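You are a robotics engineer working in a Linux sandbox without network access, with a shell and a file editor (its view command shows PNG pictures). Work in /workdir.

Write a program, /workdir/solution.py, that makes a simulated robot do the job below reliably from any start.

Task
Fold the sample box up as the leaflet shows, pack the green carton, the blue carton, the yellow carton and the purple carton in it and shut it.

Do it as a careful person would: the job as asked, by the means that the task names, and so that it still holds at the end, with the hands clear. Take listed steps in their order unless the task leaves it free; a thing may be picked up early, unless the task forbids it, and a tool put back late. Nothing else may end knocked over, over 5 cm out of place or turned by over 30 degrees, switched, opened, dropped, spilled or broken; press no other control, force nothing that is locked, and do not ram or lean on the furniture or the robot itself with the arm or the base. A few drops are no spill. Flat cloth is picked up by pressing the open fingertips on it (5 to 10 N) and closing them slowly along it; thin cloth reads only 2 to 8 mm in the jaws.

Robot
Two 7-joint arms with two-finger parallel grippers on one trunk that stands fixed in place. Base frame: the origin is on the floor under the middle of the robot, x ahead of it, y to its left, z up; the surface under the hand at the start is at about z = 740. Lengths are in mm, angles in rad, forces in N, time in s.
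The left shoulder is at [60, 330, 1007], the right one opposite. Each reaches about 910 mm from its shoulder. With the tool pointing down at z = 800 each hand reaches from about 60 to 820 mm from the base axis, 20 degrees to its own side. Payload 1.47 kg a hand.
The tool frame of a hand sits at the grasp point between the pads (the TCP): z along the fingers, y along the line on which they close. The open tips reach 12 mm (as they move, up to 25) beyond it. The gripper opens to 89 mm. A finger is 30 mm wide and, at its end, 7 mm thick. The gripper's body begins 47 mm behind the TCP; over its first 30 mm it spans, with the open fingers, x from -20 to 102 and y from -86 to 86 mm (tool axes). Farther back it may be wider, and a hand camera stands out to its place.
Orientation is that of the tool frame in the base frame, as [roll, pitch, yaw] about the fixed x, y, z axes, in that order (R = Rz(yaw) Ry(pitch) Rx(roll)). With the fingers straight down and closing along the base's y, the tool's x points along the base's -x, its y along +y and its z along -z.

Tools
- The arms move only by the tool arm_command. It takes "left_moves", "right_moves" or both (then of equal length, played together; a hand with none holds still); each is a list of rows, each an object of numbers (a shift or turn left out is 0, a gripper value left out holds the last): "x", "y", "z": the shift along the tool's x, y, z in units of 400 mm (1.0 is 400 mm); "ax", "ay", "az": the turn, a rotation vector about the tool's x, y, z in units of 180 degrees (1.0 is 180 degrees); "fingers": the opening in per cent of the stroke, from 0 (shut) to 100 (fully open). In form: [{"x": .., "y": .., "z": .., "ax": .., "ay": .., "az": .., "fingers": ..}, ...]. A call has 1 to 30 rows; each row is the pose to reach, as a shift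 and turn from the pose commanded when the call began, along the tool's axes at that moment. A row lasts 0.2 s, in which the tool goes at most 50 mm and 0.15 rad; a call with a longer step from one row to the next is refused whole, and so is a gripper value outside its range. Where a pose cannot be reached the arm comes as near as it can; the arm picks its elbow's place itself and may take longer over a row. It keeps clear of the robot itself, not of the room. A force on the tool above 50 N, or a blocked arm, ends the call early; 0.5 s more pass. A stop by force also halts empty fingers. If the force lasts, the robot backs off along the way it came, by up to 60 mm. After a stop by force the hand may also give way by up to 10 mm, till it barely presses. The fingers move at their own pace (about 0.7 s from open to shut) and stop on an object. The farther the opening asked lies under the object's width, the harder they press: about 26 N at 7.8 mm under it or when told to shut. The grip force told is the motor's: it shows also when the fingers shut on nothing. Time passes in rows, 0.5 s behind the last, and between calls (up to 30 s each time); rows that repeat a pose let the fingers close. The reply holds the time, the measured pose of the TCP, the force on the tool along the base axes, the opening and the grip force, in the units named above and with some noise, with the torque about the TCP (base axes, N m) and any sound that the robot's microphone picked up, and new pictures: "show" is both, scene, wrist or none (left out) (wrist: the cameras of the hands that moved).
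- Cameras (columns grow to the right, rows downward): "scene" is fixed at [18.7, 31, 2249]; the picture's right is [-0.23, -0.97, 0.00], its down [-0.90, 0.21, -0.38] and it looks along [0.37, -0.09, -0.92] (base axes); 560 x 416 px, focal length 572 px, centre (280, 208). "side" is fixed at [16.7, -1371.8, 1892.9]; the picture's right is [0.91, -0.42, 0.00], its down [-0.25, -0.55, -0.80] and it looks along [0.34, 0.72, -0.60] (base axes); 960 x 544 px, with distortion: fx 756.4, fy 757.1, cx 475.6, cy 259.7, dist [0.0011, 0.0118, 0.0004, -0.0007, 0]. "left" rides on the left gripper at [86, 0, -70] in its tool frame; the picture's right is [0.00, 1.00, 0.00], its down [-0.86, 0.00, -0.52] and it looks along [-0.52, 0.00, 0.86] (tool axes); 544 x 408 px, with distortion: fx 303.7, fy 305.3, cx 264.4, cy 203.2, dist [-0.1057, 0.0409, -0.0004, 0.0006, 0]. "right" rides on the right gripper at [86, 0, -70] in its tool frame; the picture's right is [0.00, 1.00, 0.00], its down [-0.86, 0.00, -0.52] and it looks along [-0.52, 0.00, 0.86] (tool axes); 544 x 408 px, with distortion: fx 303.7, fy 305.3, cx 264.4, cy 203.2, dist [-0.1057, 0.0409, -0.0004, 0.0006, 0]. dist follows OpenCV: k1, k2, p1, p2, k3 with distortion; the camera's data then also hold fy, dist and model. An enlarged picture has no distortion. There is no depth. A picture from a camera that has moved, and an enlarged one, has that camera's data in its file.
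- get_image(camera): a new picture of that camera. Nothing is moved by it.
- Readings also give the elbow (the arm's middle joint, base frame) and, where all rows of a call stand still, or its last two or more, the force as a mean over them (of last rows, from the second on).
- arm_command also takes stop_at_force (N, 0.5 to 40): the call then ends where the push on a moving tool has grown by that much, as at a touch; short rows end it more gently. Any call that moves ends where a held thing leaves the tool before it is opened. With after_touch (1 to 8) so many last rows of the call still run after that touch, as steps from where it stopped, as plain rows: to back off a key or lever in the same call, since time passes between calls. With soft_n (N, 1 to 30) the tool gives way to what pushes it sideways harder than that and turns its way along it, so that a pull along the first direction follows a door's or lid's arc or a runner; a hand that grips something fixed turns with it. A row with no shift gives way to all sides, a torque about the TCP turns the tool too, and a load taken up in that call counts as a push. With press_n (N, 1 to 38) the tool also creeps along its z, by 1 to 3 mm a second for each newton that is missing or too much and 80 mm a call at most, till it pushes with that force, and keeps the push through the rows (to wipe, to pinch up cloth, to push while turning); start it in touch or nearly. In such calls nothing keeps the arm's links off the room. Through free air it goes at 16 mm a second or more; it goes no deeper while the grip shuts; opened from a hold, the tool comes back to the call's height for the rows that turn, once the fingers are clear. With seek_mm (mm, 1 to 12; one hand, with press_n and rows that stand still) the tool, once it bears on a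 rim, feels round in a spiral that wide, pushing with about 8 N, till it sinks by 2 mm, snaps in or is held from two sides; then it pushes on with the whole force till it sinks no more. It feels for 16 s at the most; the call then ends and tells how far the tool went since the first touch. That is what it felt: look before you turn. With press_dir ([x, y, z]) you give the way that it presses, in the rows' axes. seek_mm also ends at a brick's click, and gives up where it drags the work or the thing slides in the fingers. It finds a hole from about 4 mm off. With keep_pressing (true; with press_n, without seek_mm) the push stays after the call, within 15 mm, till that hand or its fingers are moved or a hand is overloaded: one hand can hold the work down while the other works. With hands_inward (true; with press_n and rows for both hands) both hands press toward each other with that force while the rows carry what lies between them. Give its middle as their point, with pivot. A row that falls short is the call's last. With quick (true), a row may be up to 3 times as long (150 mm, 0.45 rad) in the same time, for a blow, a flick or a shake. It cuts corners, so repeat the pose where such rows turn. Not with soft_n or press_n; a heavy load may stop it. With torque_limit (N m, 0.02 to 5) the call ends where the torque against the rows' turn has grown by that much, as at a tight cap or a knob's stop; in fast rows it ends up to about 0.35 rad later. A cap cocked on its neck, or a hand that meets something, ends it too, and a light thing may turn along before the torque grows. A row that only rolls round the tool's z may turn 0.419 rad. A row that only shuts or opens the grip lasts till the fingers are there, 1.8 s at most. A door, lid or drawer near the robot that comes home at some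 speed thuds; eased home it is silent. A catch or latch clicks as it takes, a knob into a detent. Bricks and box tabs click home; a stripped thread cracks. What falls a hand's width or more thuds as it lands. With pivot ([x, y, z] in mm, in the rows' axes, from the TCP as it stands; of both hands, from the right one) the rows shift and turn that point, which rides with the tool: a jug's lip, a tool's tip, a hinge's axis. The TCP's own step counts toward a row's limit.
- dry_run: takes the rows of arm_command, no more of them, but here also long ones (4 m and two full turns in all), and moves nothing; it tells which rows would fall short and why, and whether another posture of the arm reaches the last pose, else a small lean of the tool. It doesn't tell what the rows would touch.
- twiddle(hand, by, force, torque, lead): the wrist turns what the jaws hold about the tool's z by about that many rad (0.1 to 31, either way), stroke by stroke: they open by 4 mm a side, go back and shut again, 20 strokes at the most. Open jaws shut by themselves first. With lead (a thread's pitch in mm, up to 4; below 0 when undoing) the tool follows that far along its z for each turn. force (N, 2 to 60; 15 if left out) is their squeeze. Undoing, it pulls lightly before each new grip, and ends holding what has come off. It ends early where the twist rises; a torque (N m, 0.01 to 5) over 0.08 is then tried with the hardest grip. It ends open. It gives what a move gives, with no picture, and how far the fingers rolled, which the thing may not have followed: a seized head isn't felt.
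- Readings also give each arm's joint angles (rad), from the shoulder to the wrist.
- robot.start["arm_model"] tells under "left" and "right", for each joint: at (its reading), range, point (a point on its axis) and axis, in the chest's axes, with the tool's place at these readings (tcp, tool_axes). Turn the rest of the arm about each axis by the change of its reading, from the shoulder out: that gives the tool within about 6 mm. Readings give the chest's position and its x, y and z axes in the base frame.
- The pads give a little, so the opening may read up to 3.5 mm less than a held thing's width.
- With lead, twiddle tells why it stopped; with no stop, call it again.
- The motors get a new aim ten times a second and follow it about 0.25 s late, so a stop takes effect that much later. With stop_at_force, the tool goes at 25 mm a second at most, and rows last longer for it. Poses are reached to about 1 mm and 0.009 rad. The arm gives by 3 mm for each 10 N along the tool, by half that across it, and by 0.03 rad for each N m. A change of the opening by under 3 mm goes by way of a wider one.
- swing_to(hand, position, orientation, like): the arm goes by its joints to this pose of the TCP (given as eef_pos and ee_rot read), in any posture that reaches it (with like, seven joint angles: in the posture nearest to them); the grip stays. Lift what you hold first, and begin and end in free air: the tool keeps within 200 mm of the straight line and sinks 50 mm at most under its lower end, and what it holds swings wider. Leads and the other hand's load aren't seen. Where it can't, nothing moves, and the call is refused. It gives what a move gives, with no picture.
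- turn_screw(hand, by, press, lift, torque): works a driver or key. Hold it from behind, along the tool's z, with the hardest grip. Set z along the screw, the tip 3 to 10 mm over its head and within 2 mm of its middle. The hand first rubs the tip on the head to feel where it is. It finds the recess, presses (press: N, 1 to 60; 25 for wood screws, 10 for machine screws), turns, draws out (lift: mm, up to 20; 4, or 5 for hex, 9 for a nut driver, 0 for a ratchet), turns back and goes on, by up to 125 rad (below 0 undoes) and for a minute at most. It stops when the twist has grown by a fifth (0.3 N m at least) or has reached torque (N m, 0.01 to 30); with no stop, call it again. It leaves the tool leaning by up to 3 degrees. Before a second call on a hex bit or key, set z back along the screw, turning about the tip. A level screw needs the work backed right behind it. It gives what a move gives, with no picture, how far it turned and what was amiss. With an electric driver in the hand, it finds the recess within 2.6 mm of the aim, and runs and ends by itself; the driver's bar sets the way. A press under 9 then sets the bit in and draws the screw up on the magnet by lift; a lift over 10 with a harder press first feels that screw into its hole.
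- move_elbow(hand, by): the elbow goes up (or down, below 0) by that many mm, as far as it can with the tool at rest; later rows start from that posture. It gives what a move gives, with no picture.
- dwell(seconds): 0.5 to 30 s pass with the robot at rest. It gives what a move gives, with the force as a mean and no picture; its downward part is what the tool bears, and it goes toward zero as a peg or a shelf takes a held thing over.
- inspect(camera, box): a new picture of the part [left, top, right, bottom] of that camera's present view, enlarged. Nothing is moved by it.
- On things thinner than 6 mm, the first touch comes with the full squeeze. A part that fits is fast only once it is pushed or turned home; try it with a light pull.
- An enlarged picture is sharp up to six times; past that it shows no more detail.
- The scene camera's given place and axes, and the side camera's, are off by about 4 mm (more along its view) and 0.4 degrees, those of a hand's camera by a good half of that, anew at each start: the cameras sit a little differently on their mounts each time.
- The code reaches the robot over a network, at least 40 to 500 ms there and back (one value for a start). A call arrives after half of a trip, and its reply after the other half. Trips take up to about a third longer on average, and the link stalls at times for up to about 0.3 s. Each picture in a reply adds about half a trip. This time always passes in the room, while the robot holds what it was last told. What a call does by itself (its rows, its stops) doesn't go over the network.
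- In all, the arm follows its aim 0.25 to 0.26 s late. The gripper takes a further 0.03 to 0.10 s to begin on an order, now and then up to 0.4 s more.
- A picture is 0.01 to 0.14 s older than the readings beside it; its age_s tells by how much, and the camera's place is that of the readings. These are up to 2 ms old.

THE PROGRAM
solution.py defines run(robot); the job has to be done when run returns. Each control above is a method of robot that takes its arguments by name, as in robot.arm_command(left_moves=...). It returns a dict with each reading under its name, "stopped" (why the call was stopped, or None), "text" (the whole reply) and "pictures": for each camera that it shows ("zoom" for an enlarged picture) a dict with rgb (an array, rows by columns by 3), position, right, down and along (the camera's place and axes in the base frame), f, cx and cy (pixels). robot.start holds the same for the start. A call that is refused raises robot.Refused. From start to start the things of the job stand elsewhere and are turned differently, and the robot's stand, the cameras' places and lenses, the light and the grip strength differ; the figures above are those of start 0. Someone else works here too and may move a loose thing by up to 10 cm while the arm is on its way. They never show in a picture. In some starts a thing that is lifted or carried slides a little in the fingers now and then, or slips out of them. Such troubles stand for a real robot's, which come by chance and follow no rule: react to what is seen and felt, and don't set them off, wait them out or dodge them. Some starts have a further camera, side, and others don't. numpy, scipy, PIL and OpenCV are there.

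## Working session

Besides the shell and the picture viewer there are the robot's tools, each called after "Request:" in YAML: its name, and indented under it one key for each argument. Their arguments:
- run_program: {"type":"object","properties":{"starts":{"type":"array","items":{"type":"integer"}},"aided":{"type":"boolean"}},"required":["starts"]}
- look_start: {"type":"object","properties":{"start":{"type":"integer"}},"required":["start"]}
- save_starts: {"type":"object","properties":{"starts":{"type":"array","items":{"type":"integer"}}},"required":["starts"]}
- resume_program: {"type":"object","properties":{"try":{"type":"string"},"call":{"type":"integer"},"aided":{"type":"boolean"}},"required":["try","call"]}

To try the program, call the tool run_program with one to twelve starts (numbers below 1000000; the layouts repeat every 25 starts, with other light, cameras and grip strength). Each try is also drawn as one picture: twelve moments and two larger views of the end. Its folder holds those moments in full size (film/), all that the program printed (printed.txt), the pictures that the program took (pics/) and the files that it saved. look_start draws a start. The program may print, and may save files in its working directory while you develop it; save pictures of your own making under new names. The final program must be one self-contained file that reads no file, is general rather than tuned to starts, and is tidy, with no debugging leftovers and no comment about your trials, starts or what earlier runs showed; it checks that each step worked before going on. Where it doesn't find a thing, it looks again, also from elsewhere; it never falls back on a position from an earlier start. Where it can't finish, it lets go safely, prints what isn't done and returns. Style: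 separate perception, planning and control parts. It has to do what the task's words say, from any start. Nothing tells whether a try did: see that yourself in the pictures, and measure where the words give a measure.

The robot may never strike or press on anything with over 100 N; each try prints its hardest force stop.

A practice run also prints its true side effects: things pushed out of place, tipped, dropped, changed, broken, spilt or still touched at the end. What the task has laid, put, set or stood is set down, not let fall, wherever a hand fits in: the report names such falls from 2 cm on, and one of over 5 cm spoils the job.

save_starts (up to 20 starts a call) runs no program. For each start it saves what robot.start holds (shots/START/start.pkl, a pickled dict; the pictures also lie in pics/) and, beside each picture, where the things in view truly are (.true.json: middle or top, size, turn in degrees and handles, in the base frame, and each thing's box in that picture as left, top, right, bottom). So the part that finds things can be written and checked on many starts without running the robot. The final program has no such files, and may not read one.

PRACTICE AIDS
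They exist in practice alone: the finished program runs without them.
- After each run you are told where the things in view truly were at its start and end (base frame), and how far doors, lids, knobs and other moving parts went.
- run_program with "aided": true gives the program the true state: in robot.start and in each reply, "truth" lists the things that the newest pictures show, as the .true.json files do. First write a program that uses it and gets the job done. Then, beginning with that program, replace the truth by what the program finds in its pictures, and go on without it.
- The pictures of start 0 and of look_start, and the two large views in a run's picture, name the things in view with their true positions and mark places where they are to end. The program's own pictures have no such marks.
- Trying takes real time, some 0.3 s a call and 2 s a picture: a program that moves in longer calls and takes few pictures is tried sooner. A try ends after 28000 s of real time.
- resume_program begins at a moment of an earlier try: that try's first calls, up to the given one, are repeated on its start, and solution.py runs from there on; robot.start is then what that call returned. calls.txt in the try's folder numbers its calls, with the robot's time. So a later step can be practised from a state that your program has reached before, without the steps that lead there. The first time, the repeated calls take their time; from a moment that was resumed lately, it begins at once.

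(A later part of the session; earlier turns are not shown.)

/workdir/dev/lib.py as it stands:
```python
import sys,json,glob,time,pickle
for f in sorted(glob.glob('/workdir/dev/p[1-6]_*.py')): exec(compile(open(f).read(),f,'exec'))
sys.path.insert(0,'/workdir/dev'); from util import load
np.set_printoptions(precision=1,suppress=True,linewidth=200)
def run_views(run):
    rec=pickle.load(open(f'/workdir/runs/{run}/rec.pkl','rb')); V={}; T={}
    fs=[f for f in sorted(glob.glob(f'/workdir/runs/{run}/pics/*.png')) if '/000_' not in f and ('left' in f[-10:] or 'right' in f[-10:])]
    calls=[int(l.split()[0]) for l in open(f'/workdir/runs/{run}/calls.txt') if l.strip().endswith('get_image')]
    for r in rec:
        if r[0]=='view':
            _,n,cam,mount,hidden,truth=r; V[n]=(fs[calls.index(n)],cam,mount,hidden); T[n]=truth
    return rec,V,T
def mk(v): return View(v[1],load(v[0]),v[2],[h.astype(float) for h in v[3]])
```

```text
start 318: the program ran to its end; ended at 851 s after 399 calls; force stops 2, the hardest at 50 N; side effects: none; picture: runs/075_start318/film.png
truly, at the start (base frame, mm): sample box middle [596.0, -17.0, 742.0], turned 156.0 degrees; green carton middle [435.0, 176.0, 750.0], turned -142.0 degrees; sample box inside top [596.0, -19.0, 743.0], turned 156.0 degrees; blue carton middle [686.0, 222.0, 750.0], turned -162.0 degrees; yellow carton middle [435.0, -269.0, 750.0], turned 127.0 degrees; purple carton middle [534.0, -332.0, 750.0], turned 180.0 degrees; sample box inner wall middle [645.0, 90.0, 742.0], turned to 0.0 degrees (shut 90.0, open 0.0); sample box right front ear middle [515.0, 104.0, 742.0], turned to -0.0 degrees (shut 90.0, open 0.0); sample box wall top middle [636.0, 72.0, 742.0], turned to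 0.0 degrees (shut 90.0, open 0.0); sample box front wall middle [628.0, 53.0, 742.0], turned to -0.0 degrees (shut 90.0, open 0.0); sample box right side middle [483.0, 34.0, 742.0], turned to -0.0 degrees (shut 90.0, open 0.0); sample box right lid wing middle [430.0, -108.0, 742.0], turned to 0.0 degrees (shut 90.0, open 0.0); sample box left front ear middle [741.0, 2.0, 742.0], turned to -0.0 degrees (shut 90.0, open 0.0); sample box right back ear middle [452.0, -36.0, 742.0], turned to 0.0 degrees (shut 90.0, open 0.0); sample box lid flap middle [508.0, -214.0, 742.0], turned to -0.0 degrees (shut 90.0, open 0.0); sample box lid middle [535.0, -153.0, 742.0], turned to 0.0 degrees (shut 90.0, open 0.0)
truly, at the end (base frame, mm): sample box middle [439.0, -14.0, 741.0], turned -93.0 degrees; green carton middle [468.0, 31.0, 753.0], turned 177.0 degrees; sample box inside top [441.0, -14.0, 743.0], turned -93.0 degrees; blue carton middle [423.0, 32.0, 753.0], turned 177.0 degrees; yellow carton middle [463.0, -63.0, 753.0], turned -3.0 degrees; purple carton middle [416.0, -60.0, 753.0], turned 177.0 degrees; sample box right side middle [433.0, -120.0, 759.0], turned to 90.0 degrees (shut 90.0, open 0.0); sample box right lid wing middle [439.0, -114.0, 764.0], turned to 101.7 degrees (shut 90.0, open 0.0); sample box right back ear middle [490.0, -103.0, 759.0], turned to 91.0 degrees (shut 90.0, open 0.0); sample box left side middle [445.0, 92.0, 759.0], turned to 90.0 degrees (shut 90.0, open 0.0); sample box left lid wing middle [449.0, 85.0, 764.0], turned to 100.6 degrees (shut 90.0, open 0.0); sample box right front ear middle [379.0, -96.0, 759.0], turned to 89.4 degrees (shut 90.0, open 0.0); sample box left back ear middle [500.0, 69.0, 759.0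], turned to 89.2 degrees (shut 90.0, open 0.0); green plug middle [477.0, -582.0, 746.0], turned 177.0 degrees; black plug middle [514.0, -582.0, 746.0], turned 177.0 degrees; sample box left front ear middle [388.0, 74.0, 759.0], turned to 89.4 degrees (shut 90.0, open 0.0)
truly, parts that move: sample box inner wall turns from 90 (shut) to 0 (open) degrees: 0 at the start, -0.7 to 110.9 on the way, 91.2 at the end; sample box right front ear turns from 90 (shut) to 0 (open) degrees: -0 at the start, -76.3 to 170.4 on the way, 89.4 at the end; sample box wall top turns from 90 (shut) to 0 (open) degrees: 0 at the start, -0.1 to 98.5 on the way, 87.6 at the end; sample box front wall turns from 90 (shut) to 0 (open) degrees: -0 at the start, -0 to 91.9 on the way, 89.1 at the end; sample box right side turns from 90 (shut) to 0 (open) degrees: -0 at the start, -0 to 159.6 on the way, 90 at the end; sample box right lid wing turns from 90 (shut) to 0 (open) degrees: 0 at the start, 0 to 172 on the way, 101.7 at the end; sample box left front ear turns from 90 (shut) to 0 (open) degrees: -0 at the start, -76.3 to 171.2 on the way, 89.4 at the end; sample box right back ear turns from 90 (shut) to 0 (open) degrees: 0 at the start, -76.3 to 171.6 on the way, 91 at the end
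The box is folded, packed and shut.

start 319: the program ran to its end; ended at 696 s after 324 calls; force stops 0; side effects: none; picture: runs/075_start319/film.png
truly, at the start (base frame, mm): sample box middle [646.0, 81.0, 742.0], turned 170.0 degrees; green carton middle [508.0, 365.0, 750.0], turned 177.0 degrees; sample box inside top [645.0, 79.0, 743.0], turned 170.0 degrees; blue carton middle [625.0, 368.0, 750.0], turned 72.0 degrees; yellow carton middle [552.0, -177.0, 750.0], turned 107.0 degrees; purple carton middle [657.0, -252.0, 750.0], turned -46.0 degrees; sample box right front ear middle [537.0, 178.0, 742.0], turned to -0.0 degrees (shut 90.0, open 0.0); sample box right side middle [523.0, 102.0, 742.0], turned to -0.0 degrees (shut 90.0, open 0.0); sample box inner wall middle [666.0, 197.0, 742.0], turned to 0.0 degrees (shut 90.0, open 0.0); sample box wall top middle [662.0, 177.0, 742.0], turned to 0.0 degrees (shut 90.0, open 0.0); sample box front wall middle [659.0, 157.0, 742.0], turned to -0.0 degrees (shut 90.0, open 0.0); sample box right back ear middle [511.0, 27.0, 742.0], turned to 0.0 degrees (shut 90.0, open 0.0); sample box right lid wing middle [507.0, -48.0, 742.0], turned to 0.0 degrees (shut 90.0, open 0.0); sample box back wall middle [633.0, 5.0, 742.0], turned to -0.0 degrees (shut 90.0, open 0.0); sample box lid flap middle [609.0, -131.0, 742.0], turned to -0.0 degrees (shut 90.0, open 0.0); sample box lid middle [620.0, -65.0, 742.0], turned to 0.0 degrees (shut 90.0, open 0.0)
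truly, at the end (base frame, mm): sample box middle [482.0, -21.0, 741.0], turned -93.0 degrees; green carton middle [515.0, 27.0, 753.0], turned 177.0 degrees; sample box inside top [484.0, -21.0, 743.0], turned -93.0 degrees; blue carton middle [466.0, 28.0, 753.0], turned -3.0 degrees; yellow carton middle [512.0, -68.0, 753.0], turned -2.0 degrees; purple carton middle [464.0, -66.0, 753.0], turned 178.0 degrees; green plug middle [527.0, -432.0, 746.0], turned 177.0 degrees; white plug middle [453.0, -444.0, 746.0], turned 177.0 degrees; black plug middle [564.0, -432.0, 746.0], turned 177.0 degrees; red plug middle [490.0, -456.0, 746.0], turned 177.0 degrees; blue plug middle [601.0, -444.0, 746.0], turned 177.0 degrees; sample box right side middle [477.0, -127.0, 759.0], turned to 90.4 degrees (shut 90.0, open 0.0); sample box right lid wing middle [483.0, -121.0, 763.0], turned to 99.3 degrees (shut 90.0, open 0.0); yellow plug middle [638.0, -456.0, 746.0], turned 177.0 degrees; sample box right back ear middle [534.0, -109.0, 759.0], turned to 90.2 degrees (shut 90.0, open 0.0); sample box right front ear middle [422.0, -103.0, 759.0], turned to 89.4 degrees (shut 90.0, open 0.0)
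truly, parts that move: sample box right front ear turns from 90 (shut) to 0 (open) degrees: -0 at the start, -75.4 to 171.2 on the way, 89.4 at the end; sample box right side turns from 90 (shut) to 0 (open) degrees: -0 at the start, -0 to 159.4 on the way, 90.4 at the end; sample box inner wall turns from 90 (shut) to 0 (open) degrees: 0 at the start, -0.8 to 111.5 on the way, 91.9 at the end; sample box wall top turns from 90 (shut) to 0 (open) degrees: 0 at the start, -1.1 to 98.3 on the way, 86.9 at the end; sample box front wall turns from 90 (shut) to 0 (open) degrees: -0 at the start, -0 to 92 on the way, 89.1 at the end; sample box right back ear turns from 90 (shut) to 0 (open) degrees: 0 at the start, -75.4 to 169.3 on the way, 90.2 at the end; sample box right lid wing turns from 90 (shut) to 0 (open) degrees: 0 at the start, 0 to 168.5 on the way, 99.3 at the end; sample box back wall turns from 90 (shut) to 0 (open) degrees: -0 at the start, -0 to 90.7 on the way, 86.5 at the end
The box is folded, packed and shut.

start 320: the program ran to its end; ended at 752 s after 346 calls; force stops 0; side effects: none; picture: runs/075_start320/film.png
truly, at the start (base frame, mm): sample box middle [504.0, -45.0, 742.0], turned 56.0 degrees; green carton middle [655.0, 122.0, 750.0], turned 86.0 degrees; sample box inside top [503.0, -44.0, 743.0], turned 56.0 degrees; blue carton middle [480.0, 220.0, 750.0], turned -27.0 degrees; yellow carton middle [498.0, -388.0, 750.0], turned 92.0 degrees; purple carton middle [668.0, -326.0, 750.0], turned 54.0 degrees; sample box right lid wing middle [443.0, 134.0, 742.0], turned to 0.0 degrees (shut 90.0, open 0.0); sample box right back ear middle [510.0, 100.0, 742.0], turned to 0.0 degrees (shut 90.0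, open 0.0); sample box lid middle [381.0, 37.0, 742.0], turned to 0.0 degrees (shut 90.0, open 0.0); sample box lid flap middle [326.0, 75.0, 742.0], turned to -0.0 degrees (shut 90.0, open 0.0); sample box back wall middle [441.0, -2.0, 742.0], turned to -0.0 degrees (shut 90.0, open 0.0); sample box right side middle [574.0, 58.0, 742.0], turned to -0.0 degrees (shut 90.0, open 0.0); sample box left front ear middle [499.0, -191.0, 742.0], turned to -0.0 degrees (shut 90.0, open 0.0); sample box left side middle [435.0, -148.0, 742.0], turned to -0.0 degrees (shut 90.0, open 0.0); sample box left back ear middle [372.0, -106.0, 742.0], turned to 0.0 degrees (shut 90.0, open 0.0); sample box left lid wing middle [316.0, -56.0, 742.0], turned to 0.0 degrees (shut 90.0, open 0.0)
truly, at the end (base frame, mm): sample box middle [398.0, -21.0, 741.0], turned -91.0 degrees; green carton middle [425.0, 25.0, 753.0], turned -1.0 degrees; sample box inside top [400.0, -21.0, 743.0], turned -91.0 degrees; blue carton middle [382.0, 26.0, 753.0], turned 179.0 degrees; yellow carton middle [426.0, -69.0, 753.0], turned -1.0 degrees; purple carton middle [379.0, -71.0, 753.0], turned 0.0 degrees; sample box right side middle [396.0, -127.0, 759.0], turned to 90.1 degrees (shut 90.0, open 0.0); sample box right lid wing middle [401.0, -121.0, 764.0], turned to 100.6 degrees (shut 90.0, open 0.0); sample box right back ear middle [452.0, -108.0, 759.0], turned to 90.5 degrees (shut 90.0, open 0.0); sample box left side middle [400.0, 85.0, 759.0], turned to 91.2 degrees (shut 90.0, open 0.0); sample box left lid wing middle [405.0, 78.0, 764.0], turned to 101.5 degrees (shut 90.0, open 0.0); black plug middle [464.0, -582.0, 746.0], turned 177.0 degrees; sample box left back ear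 middle [456.0, 64.0, 758.0], turned to 89.2 degrees (shut 90.0, open 0.0); sample box right front ear middle [340.0, -105.0, 759.0], turned to 89.4 degrees (shut 90.0, open 0.0); green plug middle [427.0, -582.0, 746.0], turned 177.0 degrees; blue plug middle [501.0, -594.0, 746.0], turned 177.0 degrees
truly, parts that move: sample box right lid wing turns from 90 (shut) to 0 (open) degrees: 0 at the start, 0 to 170.5 on the way, 100.6 at the end; sample box right back ear turns from 90 (shut) to 0 (open) degrees: 0 at the start, -77.1 to 170.1 on the way, 90.5 at the end; sample box lid turns from 90 (shut) to 0 (open) degrees: 0 at the start, -0.2 to 93.8 on the way, 93.8 at the end; sample box lid flap turns from 90 (shut) to 0 (open) degrees: -0 at the start, -10.3 to 117.2 on the way, 85.1 at the end; sample box back wall turns from 90 (shut) to 0 (open) degrees: -0 at the start, -0 to 90.7 on the way, 86.4 at the end; sample box right side turns from 90 (shut) to 0 (open) degrees: -0 at the start, -0 to 159.9 on the way, 90.1 at the end; sample box left front ear turns from 90 (shut) to 0 (open) degrees: -0 at the start, -76.5 to 169.9 on the way, 89.4 at the end; sample box left side turns from 90 (shut) to 0 (open) degrees: -0 at the start, -0 to 159.7 on the way, 91.2 at the end
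The box is folded, packed and shut.

start 321: the program ran to its end; ended at 657 s after 297 calls; force stops 0; side effects: none; picture: runs/075_start321/film.png
truly, at the start (base frame, mm): sample box middle [392.0, 76.0, 742.0], turned 161.0 degrees; green carton middle [610.0, 322.0, 750.0], turned -50.0 degrees; sample box inside top [392.0, 75.0, 743.0], turned 161.0 degrees; blue carton middle [366.0, 302.0, 750.0], turned -175.0 degrees; yellow carton middle [521.0, -268.0, 750.0], turned -91.0 degrees; purple carton middle [319.0, -286.0, 750.0], turned -29.0 degrees; sample box inner wall middle [430.0, 188.0, 742.0], turned to 0.0 degrees (shut 90.0, open 0.0); sample box left lid wing middle [453.0, -103.0, 742.0], turned to 0.0 degrees (shut 90.0, open 0.0); sample box wall top middle [424.0, 169.0, 742.0], turned to 0.0 degrees (shut 90.0, open 0.0); sample box lid flap middle [324.0, -128.0, 742.0], turned to -0.0 degrees (shut 90.0, open 0.0); sample box left front ear middle [534.0, 110.0, 742.0], turned to -0.0 degrees (shut 90.0, open 0.0); sample box lid middle [345.0, -64.0, 742.0], turned to 0.0 degrees (shut 90.0, open 0.0); sample box left back ear middle [486.0, -35.0, 742.0], turned to 0.0 degrees (shut 90.0, open 0.0); sample box front wall middle [417.0, 149.0, 742.0], turned to -0.0 degrees (shut 90.0, open 0.0); sample box back wall middle [368.0, 3.0, 742.0], turned to -0.0 degrees (shut 90.0, open 0.0); sample box left side middle [510.0, 37.0, 742.0], turned to -0.0 degrees (shut 90.0, open 0.0)
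truly, at the end (base frame, mm): sample box middle [315.0, -18.0, 741.0], turned -92.0 degrees; green carton middle [345.0, 29.0, 753.0], turned 178.0 degrees; sample box inside top [316.0, -18.0, 743.0], turned -92.0 degrees; blue carton middle [296.0, 31.0, 753.0], turned 178.0 degrees; yellow carton middle [340.0, -67.0, 753.0], turned 179.0 degrees; purple carton middle [292.0, -67.0, 753.0], turned 178.0 degrees; yellow plug middle [438.0, -506.0, 746.0], turned 177.0 degrees; blue plug middle [401.0, -494.0, 746.0], turned 177.0 degrees; black plug middle [364.0, -482.0, 746.0], turned 177.0 degrees; green plug middle [327.0, -482.0, 746.0], turned 177.0 degrees; sample box right back ear middle [367.0, -106.0, 759.0], turned to 90.9 degrees (shut 90.0, open 0.0); sample box right lid wing middle [316.0, -117.0, 764.0], turned to 101.6 degrees (shut 90.0, open 0.0); sample box right side middle [311.0, -124.0, 759.0], turned to 90.1 degrees (shut 90.0, open 0.0); red plug middle [290.0, -506.0, 746.0], turned 177.0 degrees; sample box left back ear middle [374.0, 67.0, 759.0], turned to 89.2 degrees (shut 90.0, open 0.0); sample box left side middle [319.0, 89.0, 759.0], turned to 90.0 degrees (shut 90.0, open 0.0)
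truly, parts that move: sample box inner wall turns from 90 (shut) to 0 (open) degrees: 0 at the start, -0.1 to 111.2 on the way, 94.9 at the end; sample box left lid wing turns from 90 (shut) to 0 (open) degrees: 0 at the start, 0 to 172 on the way, 101.7 at the end; sample box wall top turns from 90 (shut) to 0 (open) degrees: 0 at the start, 0 to 98.4 on the way, 83.9 at the end; sample box lid flap turns from 90 (shut) to 0 (open) degrees: -0 at the start, -8.8 to 110.8 on the way, 85.3 at the end; sample box left front ear turns from 90 (shut) to 0 (open) degrees: -0 at the start, -76.7 to 169.8 on the way, 89.4 at the end; sample box lid turns from 90 (shut) to 0 (open) degrees: 0 at the start, -0.1 to 93.6 on the way, 93.6 at the end; sample box left back ear turns from 90 (shut) to 0 (open) degrees: 0 at the start, -76.6 to 170.5 on the way, 89.2 at the end; sample box front wall turns from 90 (shut) to 0 (open) degrees: -0 at the start, -0 to 91.9 on the way, 89.1 at the end
The box is folded, packed and shut.

start 322: the program ran to its end; ended at 726 s after 356 calls; force stops 0; side effects: none; picture: runs/075_start322/film.png
truly, at the start (base frame, mm): sample box middle [421.0, 94.0, 742.0], turned -75.0 degrees; green carton middle [387.0, 315.0, 750.0], turned 5.0 degrees; sample box inside top [423.0, 94.0, 743.0], turned -75.0 degrees; blue carton middle [470.0, 280.0, 750.0], turned 55.0 degrees; yellow carton middle [484.0, -247.0, 750.0], turned 114.0 degrees; purple carton middle [696.0, -115.0, 750.0], turned -73.0 degrees; sample box right front ear middle [380.0, -46.0, 742.0], turned to -0.0 degrees (shut 90.0, open 0.0); sample box right side middle [455.0, -26.0, 742.0], turned to -0.0 degrees (shut 90.0, open 0.0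); sample box left back ear middle [462.0, 233.0, 742.0], turned to 0.0 degrees (shut 90.0, open 0.0); sample box left side middle [388.0, 213.0, 742.0], turned to -0.0 degrees (shut 90.0, open 0.0); sample box front wall middle [347.0, 73.0, 742.0], turned to -0.0 degrees (shut 90.0, open 0.0); sample box wall top middle [327.0, 68.0, 742.0], turned to 0.0 degrees (shut 90.0, open 0.0); sample box inner wall middle [308.0, 62.0, 742.0], turned to 0.0 degrees (shut 90.0, open 0.0); sample box right back ear middle [528.0, -5.0, 742.0], turned to 0.0 degrees (shut 90.0, open 0.0); sample box left lid wing middle [536.0, 244.0, 742.0], turned to 0.0 degrees (shut 90.0, open 0.0); sample box back wall middle [495.0, 114.0, 742.0], turned to -0.0 degrees (shut 90.0, open 0.0)
truly, at the end (base frame, mm): sample box middle [396.0, -17.0, 741.0], turned -95.0 degrees; green carton middle [431.0, 27.0, 753.0], turned -5.0 degrees; sample box inside top [398.0, -17.0, 743.0], turned -95.0 degrees; blue carton middle [378.0, 34.0, 753.0], turned -5.0 degrees; yellow carton middle [419.0, -65.0, 753.0], turned -5.0 degrees; purple carton middle [374.0, -65.0, 753.0], turned 175.0 degrees; black plug middle [464.0, -482.0, 746.0], turned 177.0 degrees; blue plug middle [501.0, -494.0, 746.0], turned 177.0 degrees; green plug middle [427.0, -482.0, 746.0], turned 177.0 degrees; yellow plug middle [538.0, -506.0, 746.0], turned 177.0 degrees; red plug middle [390.0, -506.0, 746.0], turned 177.0 degrees; white plug middle [353.0, -494.0, 746.0], turned 177.0 degrees; sample box right back ear middle [443.0, -107.0, 758.0], turned to 94.3 degrees (shut 90.0, open 0.0); sample box right lid wing middle [393.0, -116.0, 763.0], turned to 101.2 degrees (shut 90.0, open 0.0); sample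 box right side middle [387.0, -122.0, 759.0], turned to 91.7 degrees (shut 90.0, open 0.0); sample box left side middle [405.0, 89.0, 759.0], turned to 90.1 degrees (shut 90.0, open 0.0)
truly, parts that move: sample box right front ear turns from 90 (shut) to 0 (open) degrees: -0 at the start, -78.4 to 169.8 on the way, 89.4 at the end; sample box right side turns from 90 (shut) to 0 (open) degrees: -0 at the start, -0 to 160.3 on the way, 91.7 at the end; sample box left back ear turns from 90 (shut) to 0 (open) degrees: 0 at the start, -76.4 to 171.4 on the way, 89.2 at the end; sample box left side turns from 90 (shut) to 0 (open) degrees: -0 at the start, -0 to 159.7 on the way, 90.1 at the end; sample box front wall turns from 90 (shut) to 0 (open) degrees: -0 at the start, -0 to 91.9 on the way, 89.1 at the end; sample box wall top turns from 90 (shut) to 0 (open) degrees: 0 at the start, 0 to 98.8 on the way, 89.2 at the end; sample box inner wall turns from 90 (shut) to 0 (open) degrees: 0 at the start, -0.2 to 110.9 on the way, 89.7 at the end; sample box right back ear turns from 90 (shut) to 0 (open) degrees: 0 at the start, -78.3 to 169.3 on the way, 94.3 at the end
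The box is folded, packed and shut.

start 323: the program ran to its end; ended at 752 s after 356 calls; force stops 0; side effects: none; picture: runs/075_start323/film.png
truly, at the start (base frame, mm): sample box middle [597.0, 49.0, 742.0], turned 76.0 degrees; green carton middle [606.0, 242.0, 750.0], turned -95.0 degrees; sample box inside top [596.0, 50.0, 743.0], turned 76.0 degrees; blue carton middle [465.0, 304.0, 750.0], turned -130.0 degrees; yellow carton middle [448.0, -344.0, 750.0], turned -95.0 degrees; purple carton middle [609.0, -181.0, 750.0], turned 75.0 degrees; sample box left side middle [567.0, -71.0, 742.0], turned to -0.0 degrees (shut 90.0, open 0.0); sample box left back ear middle [494.0, -52.0, 742.0], turned to 0.0 degrees (shut 90.0, open 0.0); sample box left front ear middle [642.0, -89.0, 742.0], turned to -0.0 degrees (shut 90.0, open 0.0); sample box left lid wing middle [424.0, -25.0, 742.0], turned to 0.0 degrees (shut 90.0, open 0.0); sample box right lid wing middle [479.0, 197.0, 742.0], turned to 0.0 degrees (shut 90.0, open 0.0); sample box lid flap middle [388.0, 102.0, 742.0], turned to -0.0 degrees (shut 90.0, open 0.0); sample box lid middle [454.0, 85.0, 742.0], turned to 0.0 degrees (shut 90.0, open 0.0); sample box right back ear middle [554.0, 188.0, 742.0], turned to 0.0 degrees (shut 90.0, open 0.0); sample box back wall middle [523.0, 68.0, 742.0], turned to -0.0 degrees (shut 90.0, open 0.0); sample box front wall middle [672.0, 31.0, 742.0], turned to -0.0 degrees (shut 90.0, open 0.0)
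truly, at the end (base frame, mm): sample box middle [406.0, -20.0, 741.0], turned -93.0 degrees; green carton middle [436.0, 24.0, 753.0], turned 177.0 degrees; sample box inside top [408.0, -20.0, 743.0], turned -93.0 degrees; blue carton middle [390.0, 24.0, 753.0], turned 177.0 degrees; yellow carton middle [429.0, -70.0, 753.0], turned 177.0 degrees; purple carton middle [384.0, -68.0, 753.0], turned -3.0 degrees; black plug middle [464.0, -532.0, 746.0], turned 177.0 degrees; sample box right lid wing middle [405.0, -120.0, 769.0], turned to 100.0 degrees (shut 90.0, open 0.0); sample box right side middle [401.0, -127.0, 759.0], turned to 90.1 degrees (shut 90.0, open 0.0); sample box right back ear middle [457.0, -109.0, 759.0], turned to 90.7 degrees (shut 90.0, open 0.0); green plug middle [427.0, -532.0, 746.0], turned 177.0 degrees; blue plug middle [501.0, -544.0, 746.0], turned 177.0 degrees; yellow plug middle [538.0, -556.0, 746.0], turned 177.0 degrees; sample box left lid wing middle [416.0, 79.0, 769.0], turned to 99.7 degrees (shut 90.0, open 0.0); sample box left side middle [411.0, 85.0, 759.0], turned to 91.9 degrees (shut 90.0, open 0.0); red plug middle [390.0, -556.0, 746.0], turned 177.0 degrees
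truly, parts that move: sample box left side turns from 90 (shut) to 0 (open) degrees: -0 at the start, -0.1 to 159.9 on the way, 91.9 at the end; sample box left back ear turns from 90 (shut) to 0 (open) degrees: 0 at the start, -77 to 170.3 on the way, 89.3 at the end; sample box left front ear turns from 90 (shut) to 0 (open) degrees: -0 at the start, -77.1 to 172 on the way, 89.4 at the end; sample box left lid wing turns from 90 (shut) to 0 (open) degrees: 0 at the start, 0 to 169.3 on the way, 99.7 at the end; sample box right lid wing turns from 90 (shut) to 0 (open) degrees: 0 at the start, 0 to 169.5 on the way, 100 at the end; sample box lid flap turns from 90 (shut) to 0 (open) degrees: -0 at the start, -9.8 to 117.2 on the way, 87.7 at the end; sample box lid turns from 90 (shut) to 0 (open) degrees: 0 at the start, -0.1 to 91.7 on the way, 89.5 at the end; sample box right back ear turns from 90 (shut) to 0 (open) degrees: 0 at the start, -76.7 to 171.2 on the way, 90.7 at the end
The box is folded, packed and shut.
```

```bash
cd /workdir; ls runs/075_start317/pics | head -20; ls runs/075_start317 runs/075_start323/film; cat dev/t_stock.py; python3 - <<'E'
from PIL import Image
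import glob
f=sorted(glob.glob('runs/075_start317/pics/*.png'))
f=[x for x in f if 'left' in x or 'right' in x]
print(len(f))
f=[x for x in f if not x.split('/')[-1].startswith('000')][:12]
W=Image.new('RGB',(544*4,408*3))
for i,x in enumerate(f): W.paste(Image.open(x),(544*(i%4),408*(i//4)))
W.resize((1632,918)).save('/tmp/m317.png')
E
```

```text
000_left.json
000_left.png
000_right.json
000_right.png
000_scene.json
000_scene.png
000_side.json
000_side.png
005_left.json
005_left.png
006_right.json
006_right.png
008_left.json
008_left.png
009_right.json
009_right.png
018_left.json
018_left.png
019_right.json
019_right.png
runs/075_start317:
calls.txt
film
film.png
pics
printed.txt
solution.py

runs/075_start323/film:
00_0s.png
01_26s.png
02_65s.png
03_95s.png
04_139s.png
05_178s.png
06_255s.png
07_318s.png
08_439s.png
09_548s.png
10_711s.png
11_752s.png
exec(open('/workdir/dev/lib.py').read())
def fingers(pic):
    A=np.column_stack([pic[k] for k in ("right","down","along")])
    C=np.column_stack([(0,1,0),(-0.857,0,-0.515),(-0.515,0,0.857)])
    R=A@C.T; p=vec(pic['position'])-R@vec(86,0,-70)
    gap=44; tip=tip_reach(88)
    shapes=[np.vstack([cuboid((-15, gap, tip), (15, gap + 7, tip)),cuboid((-17, gap, tip - 45), (17, gap + 22, tip - 45))]),
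            np.vstack([cuboid((-19, gap, tip - 35), (19, gap + 24, tip - 35)),cuboid((-20, 12, -47), (20, gap / 2 + 55, -47))])]
    shapes+=[s*(1,-1,1) for s in shapes]
    return [s@R.T+p for s in shapes]
def raw_views(run,n=None):
    fs=[f for f in sorted(glob.glob(f'/workdir/runs/{run}/pics/*.png')) if '/000_' not in f and ('left' in f[-10:] or 'right' in f[-10:])]
    out=[]
    for f in fs[:n]:
        p=load(f); v=View('left' if 'left' in f[-10:] else 'right',p,np.zeros(6),fingers(p)); v.file=f; out.append(v)
    return out
if __name__=='__main__':
    vs=raw_views(sys.argv[1],12)
    for views in (vs[:4],vs[:8],vs[4:12]):
        b=Bench(views); print('bench',b.front,b.left,b.right)
        for name in SLOTS:
            plan = Plan((b.front - 20, b.right - 70), (b.front + 540, b.left + 20), 3.0, TABLE_Z + 14)
            colour = plan.gather(views, [view.coloured(name) for view in views])
            _, amount, _, (j, i) = cv2.minMaxLoc(cv2.GaussianBlur(colour, (0, 0), 7))
            f=find_carton(views,name,b,[])
            print(' ',name,round(amount,3),plan.points[i,j],f and (round(f.x),round(f.y),round(f.yaw)))
34
```

View /tmp/m317.png

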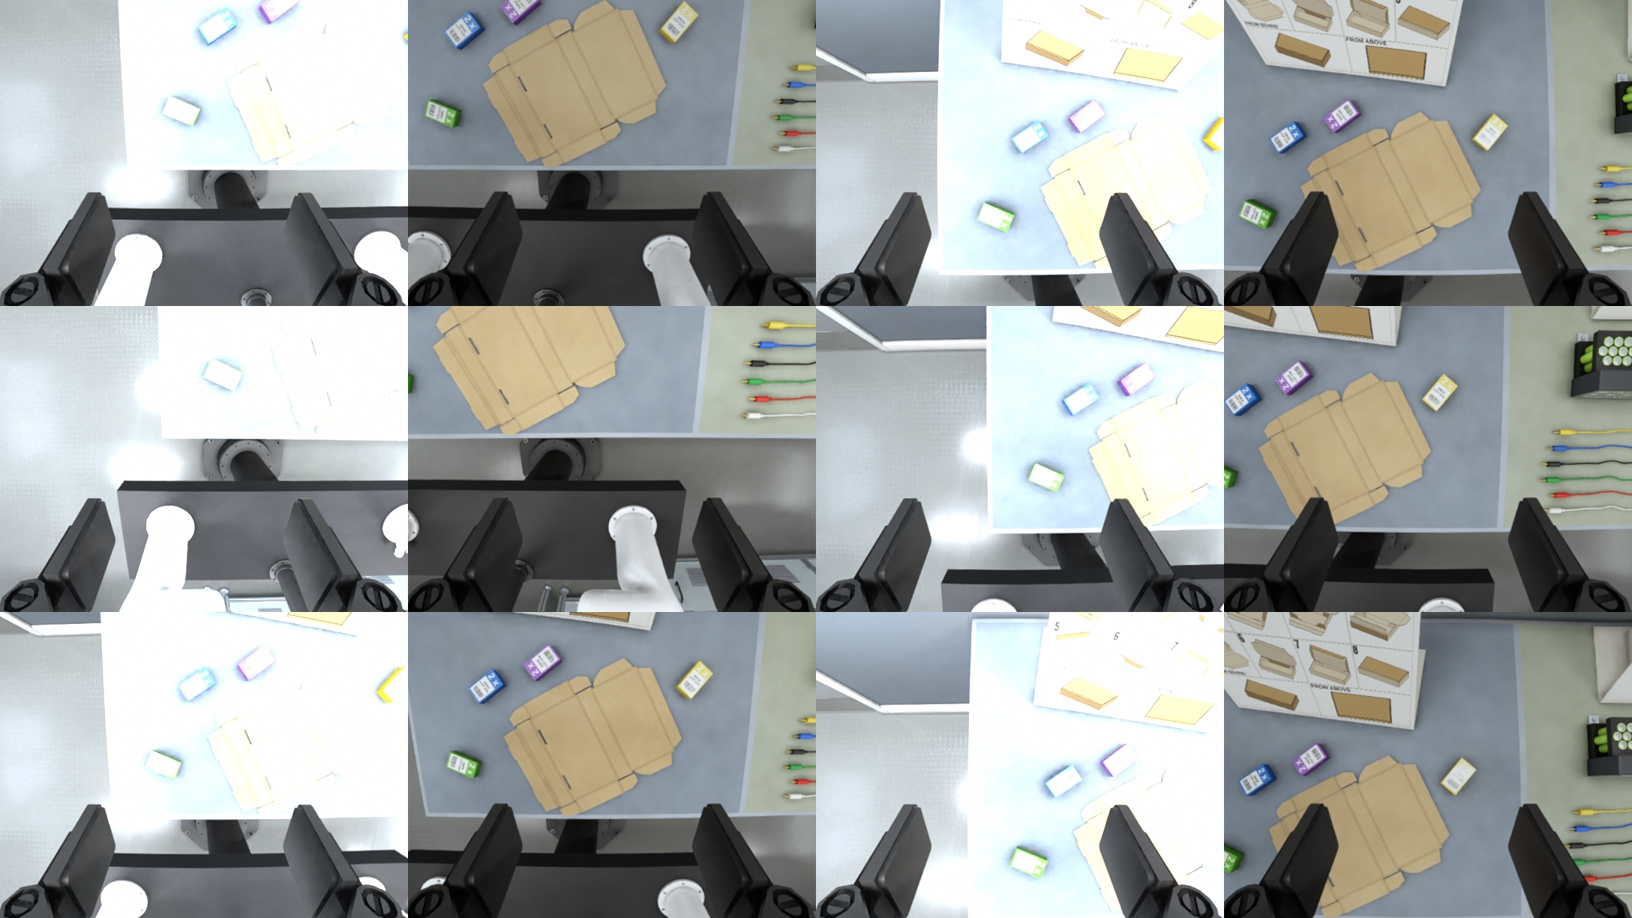

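View /workdir/runs/075_start323/film.png

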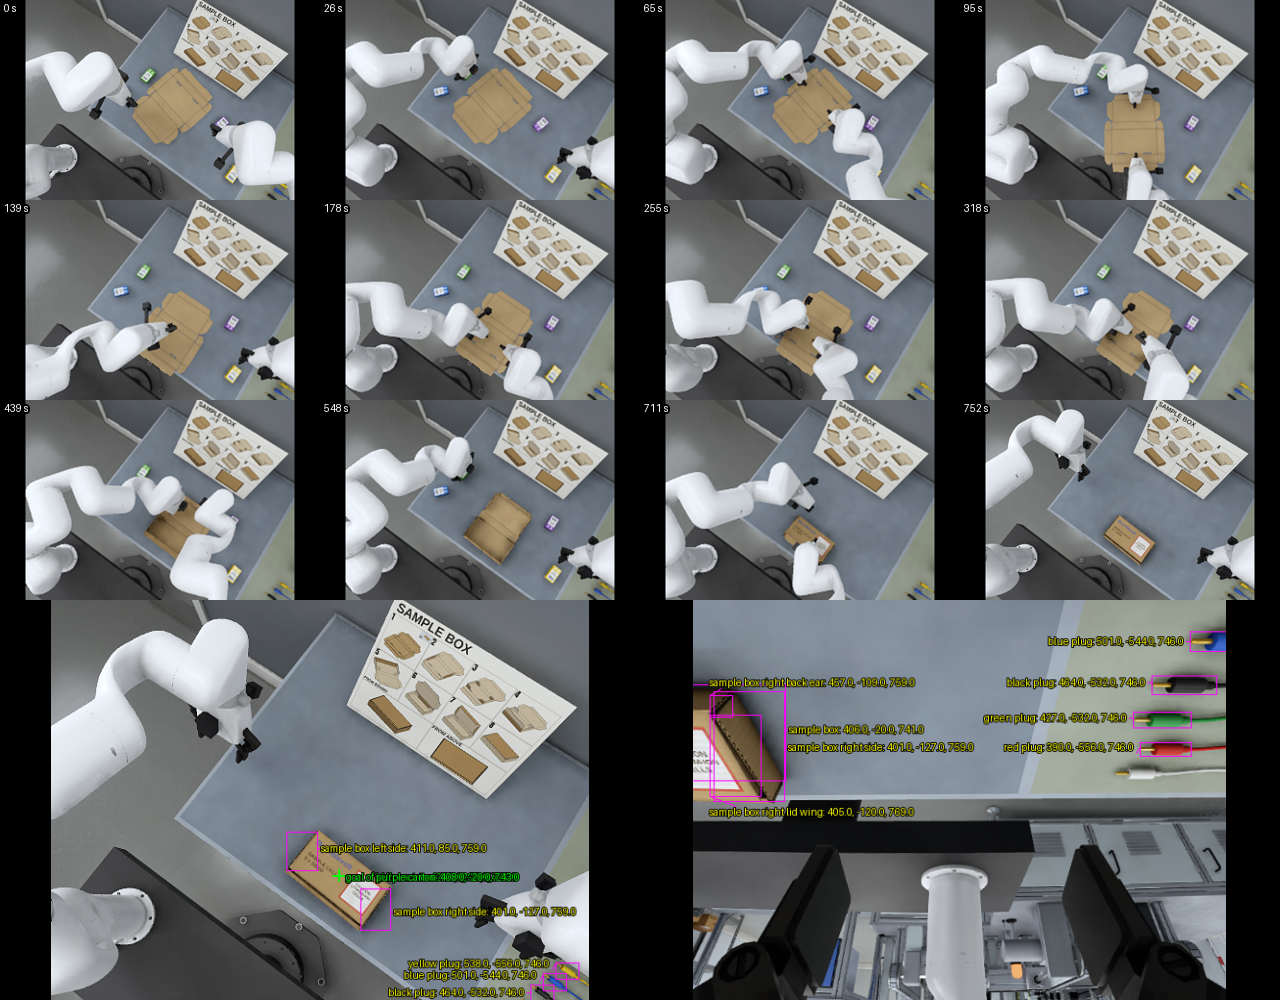

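```bash
cd /workdir; python3 - <<'E'
from PIL import Image
import glob
W=Image.new('RGB',(544*3,408*2))
for i,s in enumerate((323,312,315,318,322,320)):
    f=sorted(glob.glob(f'runs/075_start{s}/pics/*right.png'))[-1]
    W.paste(Image.open(f),(544*(i%3),408*(i//3)))
W.save('/tmp/ends.png')
E
tail -32 runs/075_start323/calls.txt | cut -c1-260; ls dev; ls shots | wc -l
```

```text
325 680.2 s arm_command
326 682.4 s arm_command
327 682.4 s get_image
328 685.3 s arm_command
329 691.5 s arm_command
330 693.1 s arm_command
331 693.2 s get_image
332 696.8 s arm_command
333 699.5 s arm_command
334 702.5 s arm_command
335 704.3 s arm_command
336 711.3 s arm_command
337 712.8 s arm_command
338 714.4 s arm_command
339 716.8 s arm_command
340 719.4 s arm_command
341 720.8 s arm_command
342 722.6 s arm_command
343 724.2 s arm_command
344 725.7 s arm_command
345 726.5 s arm_command
346 727.8 s arm_command
347 729.2 s arm_command
348 733.8 s dwell
349 735.4 s arm_command
350 738.7 s arm_command
351 740.9 s arm_command
352 744.9 s arm_command
353 745.0 s get_image
354 747.8 s arm_command
355 748.5 s arm_command
356 751.6 s swing_to
b.sh
core.py
core_old.py
dbg.py
e1.py
e1_full.py
ed.py
ends.py
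hooks.py
kin.py
lg.sh
lib.py
lib0.py
m1.png
m2.png
model.py
mont.py
old46
old48
old56
old57
old60
old65
old66
orth.py
ortho5.png
p1_geometry.py
p2_model.py
p3_see.py
p4_plan.py
p5_control.py
p6_job.py
pic.py
rl.py
rl.sh
rx.py
see.py
sk.py
t_cal.py
t_col.py
t_find.py
t_stock.py
t_tip.py
util.py
x_drop.py
x_drop2.py
x_ear.py
x_fric.py
x_roll.py
105
```

View /tmp/ends.png

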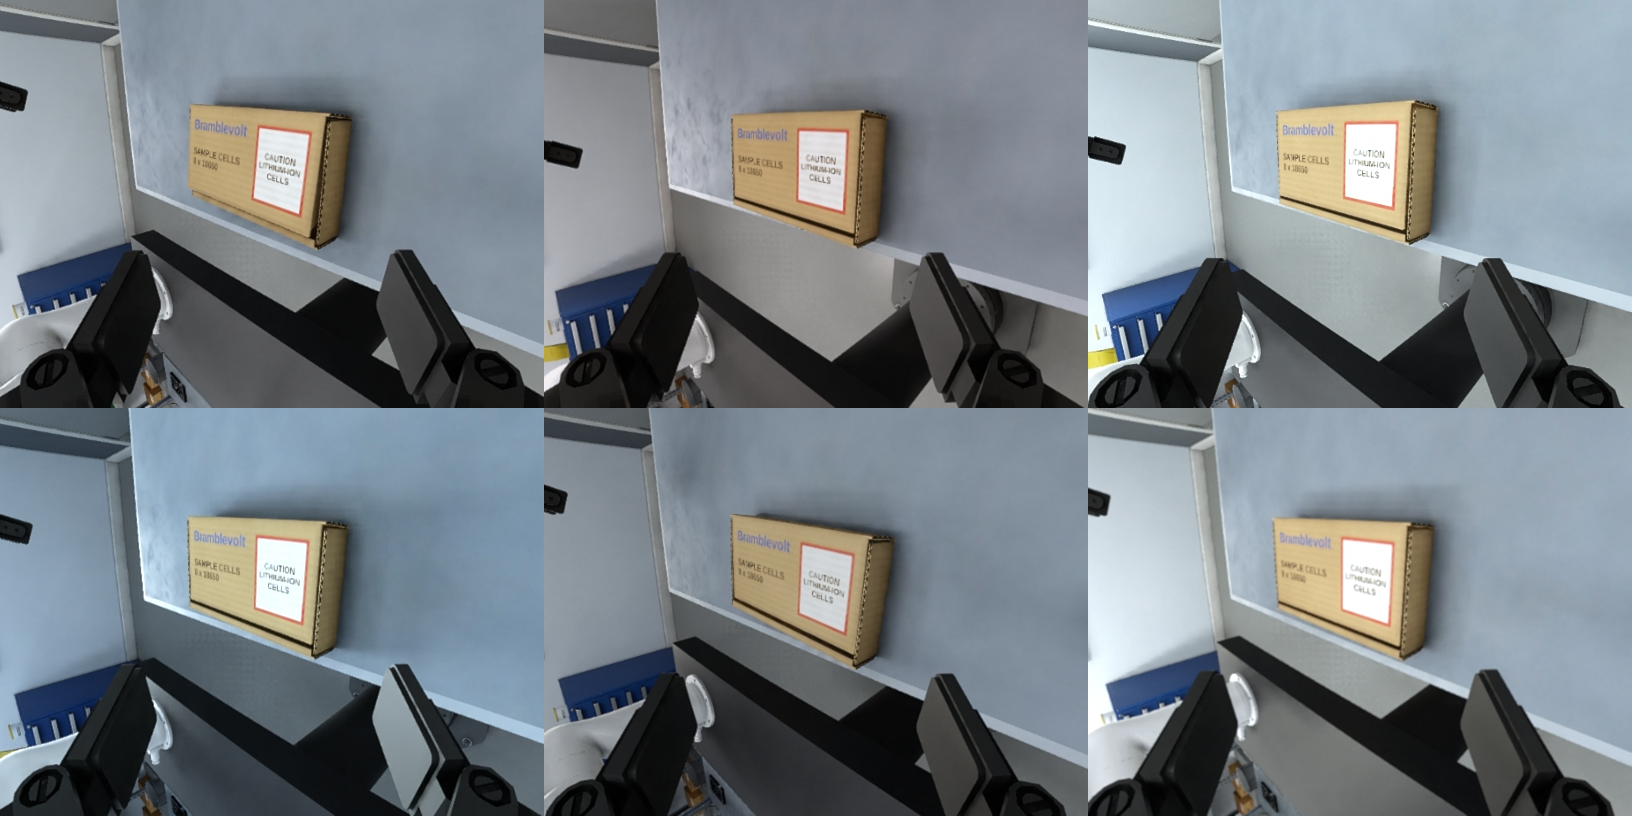

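```bash
cd /workdir; cat runs/075_start317/pics/005_left.json; echo; python3 - <<'E'
from PIL import Image
import glob, numpy as np
def st(f):
    a=np.asarray(Image.open(f).convert('RGB')).astype(float)
    g=a.mean(2); h,w=g.shape
    lin=(a/255)**2.2
    return "mean %5.1f lin %.3f med %5.1f p10 %5.1f p25 %5.1f ctr %5.1f burnt %.2f logmean %5.1f"%(g.mean(),lin.mean(),np.median(g),np.percentile(g,10),np.percentile(g,25),g[h//3:2*h//3,w//3:2*w//3].mean(),(a[...,1:].min(2)>248).mean(),np.exp(np.log(g+1).mean()))
for run,c in (('075_start317','left'),('075_start317','right'),('065_start105','right')):
    for f in sorted(glob.glob(f'runs/{run}/pics/*{c}.png'))[:10]: print(f[5:],st(f))
W=Image.new('RGB',(544*3,408*2))
for i,f in enumerate(['runs/075_start317/pics/000_left.png','runs/075_start317/pics/000_right.png','runs/075_start317/pics/000_scene.png','runs/065_start105/pics/000_left.png','runs/065_start105/pics/000_right.png','runs/065_start105/pics/000_scene.png']):
    W.paste(Image.open(f).resize((544,408)),(544*(i%3),408*(i//3)))
W.save('/tmp/s.png')
E
```

```text
{"position": [472.3, 172.4, 1258.5], "right": [0.0, -1.0, -0.002], "down": [-0.9698, -0.0005, 0.244], "along": [-0.244, 0.002, -0.9698], "f": 303.7, "cx": 264.4, "cy": 203.2, "fy": 305.3, "dist": [-0.1057, 0.0409, -0.0004, 0.0006, 0], "model": "radial", "age_s": 0.108}
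075_start317/pics/000_left.png mean 208.9 lin 0.724 med 242.0 p10  84.0 p25 188.3 ctr 239.2 burnt 0.36 logmean 190.4
075_start317/pics/005_left.png mean 193.6 lin 0.645 med 221.3 p10  73.7 p25 120.7 ctr 215.2 burnt 0.41 logmean 172.6
075_start317/pics/008_left.png mean 206.0 lin 0.702 med 238.0 p10  88.0 p25 184.7 ctr 243.2 burnt 0.39 logmean 189.5
075_start317/pics/018_left.png mean 193.0 lin 0.635 med 225.0 p10  79.3 p25 129.0 ctr 171.2 burnt 0.36 logmean 174.1
075_start317/pics/022_left.png mean 189.4 lin 0.609 med 206.3 p10  71.0 p25 155.3 ctr 235.2 burnt 0.29 logmean 169.4
075_start317/pics/031_left.png mean 203.6 lin 0.705 med 246.3 p10  81.3 p25 173.7 ctr 250.4 burnt 0.49 logmean 183.5
075_start317/pics/035_left.png mean 215.0 lin 0.753 med 247.0 p10 101.7 p25 197.7 ctr 246.7 burnt 0.51 logmean 201.6
075_start317/pics/044_left.png mean 191.8 lin 0.635 med 217.7 p10  72.0 p25 117.7 ctr 212.5 burnt 0.40 logmean 170.6
075_start317/pics/048_left.png mean 208.9 lin 0.721 med 242.3 p10  90.7 p25 190.0 ctr 246.1 burnt 0.44 logmean 192.8
075_start317/pics/057_left.png mean 187.2 lin 0.601 med 213.7 p10  72.7 p25 123.0 ctr 167.5 burnt 0.33 logmean 167.6
075_start317/pics/000_right.png mean 133.5 lin 0.281 med 143.3 p10  40.7 p25 128.7 ctr 157.1 burnt 0.00 logmean 117.1
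075_start317/pics/006_right.png mean 111.6 lin 0.206 med 134.3 p10  33.7 p25  58.7 ctr 117.8 burnt 0.00 logmean  94.4
075_start317/pics/009_right.png mean 134.6 lin 0.288 med 146.0 p10  44.0 p25 128.3 ctr 156.3 burnt 0.00 logmean 119.1
075_start317/pics/019_right.png mean 125.3 lin 0.273 med 143.3 p10  39.0 p25  65.3 ctr  98.9 burnt 0.00 logmean 105.7
075_start317/pics/023_right.png mean 124.1 lin 0.253 med 144.3 p10  33.7 p25  94.3 ctr 157.2 burnt 0.00 logmean 105.6
075_start317/pics/032_right.png mean 124.0 lin 0.253 med 146.7 p10  35.7 p25  93.3 ctr 157.0 burnt 0.00 logmean 105.7
075_start317/pics/036_right.png mean 128.9 lin 0.261 med 139.3 p10  42.3 p25 118.7 ctr 144.4 burnt 0.00 logmean 114.7
075_start317/pics/045_right.png mean 110.6 lin 0.204 med 133.3 p10  32.3 p25  56.7 ctr 116.3 burnt 0.00 logmean  92.8
075_start317/pics/049_right.png mean 126.6 lin 0.252 med 137.3 p10  41.0 p25 120.7 ctr 147.1 burnt 0.00 logmean 111.7
075_start317/pics/058_right.png mean 106.5 lin 0.192 med 122.3 p10  31.7 p25  54.3 ctr  83.7 burnt 0.00 logmean  89.1
065_start105/pics/000_right.png mean 195.0 lin 0.647 med 222.3 p10  49.3 p25 194.3 ctr 215.8 burnt 0.07 logmean 168.7
065_start105/pics/006_right.png mean 169.8 lin 0.516 med 193.7 p10  53.3 p25  97.7 ctr 150.2 burnt 0.07 logmean 145.5
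065_start105/pics/009_right.png mean 191.7 lin 0.625 med 225.0 p10  61.3 p25 158.3 ctr 225.7 burnt 0.07 logmean 170.1
065_start105/pics/013_right.png mean 161.0 lin 0.466 med 163.0 p10  51.3 p25  98.0 ctr 110.9 burnt 0.09 logmean 138.1
065_start105/pics/016_right.png mean 183.0 lin 0.589 med 227.0 p10  52.7 p25 130.0 ctr 222.9 burnt 0.07 logmean 158.2
065_start105/pics/021_right.png mean 160.3 lin 0.463 med 162.3 p10  51.0 p25  97.0 ctr 110.1 burnt 0.08 logmean 137.4
065_start105/pics/024_right.png mean 162.0 lin 0.460 med 196.7 p10  44.3 p25 112.3 ctr 197.9 burnt 0.01 logmean 138.4
065_start105/pics/028_right.png mean 177.7 lin 0.559 med 216.7 p10  50.0 p25 116.7 ctr 189.7 burnt 0.06 logmean 152.3
065_start105/pics/031_right.png mean 191.8 lin 0.621 med 219.3 p10  66.3 p25 173.7 ctr 222.4 burnt 0.10 logmean 171.3
065_start105/pics/036_right.png mean 161.3 lin 0.460 med 192.7 p10  43.0 p25 103.3 ctr 170.3 burnt 0.03 logmean 136.6
```

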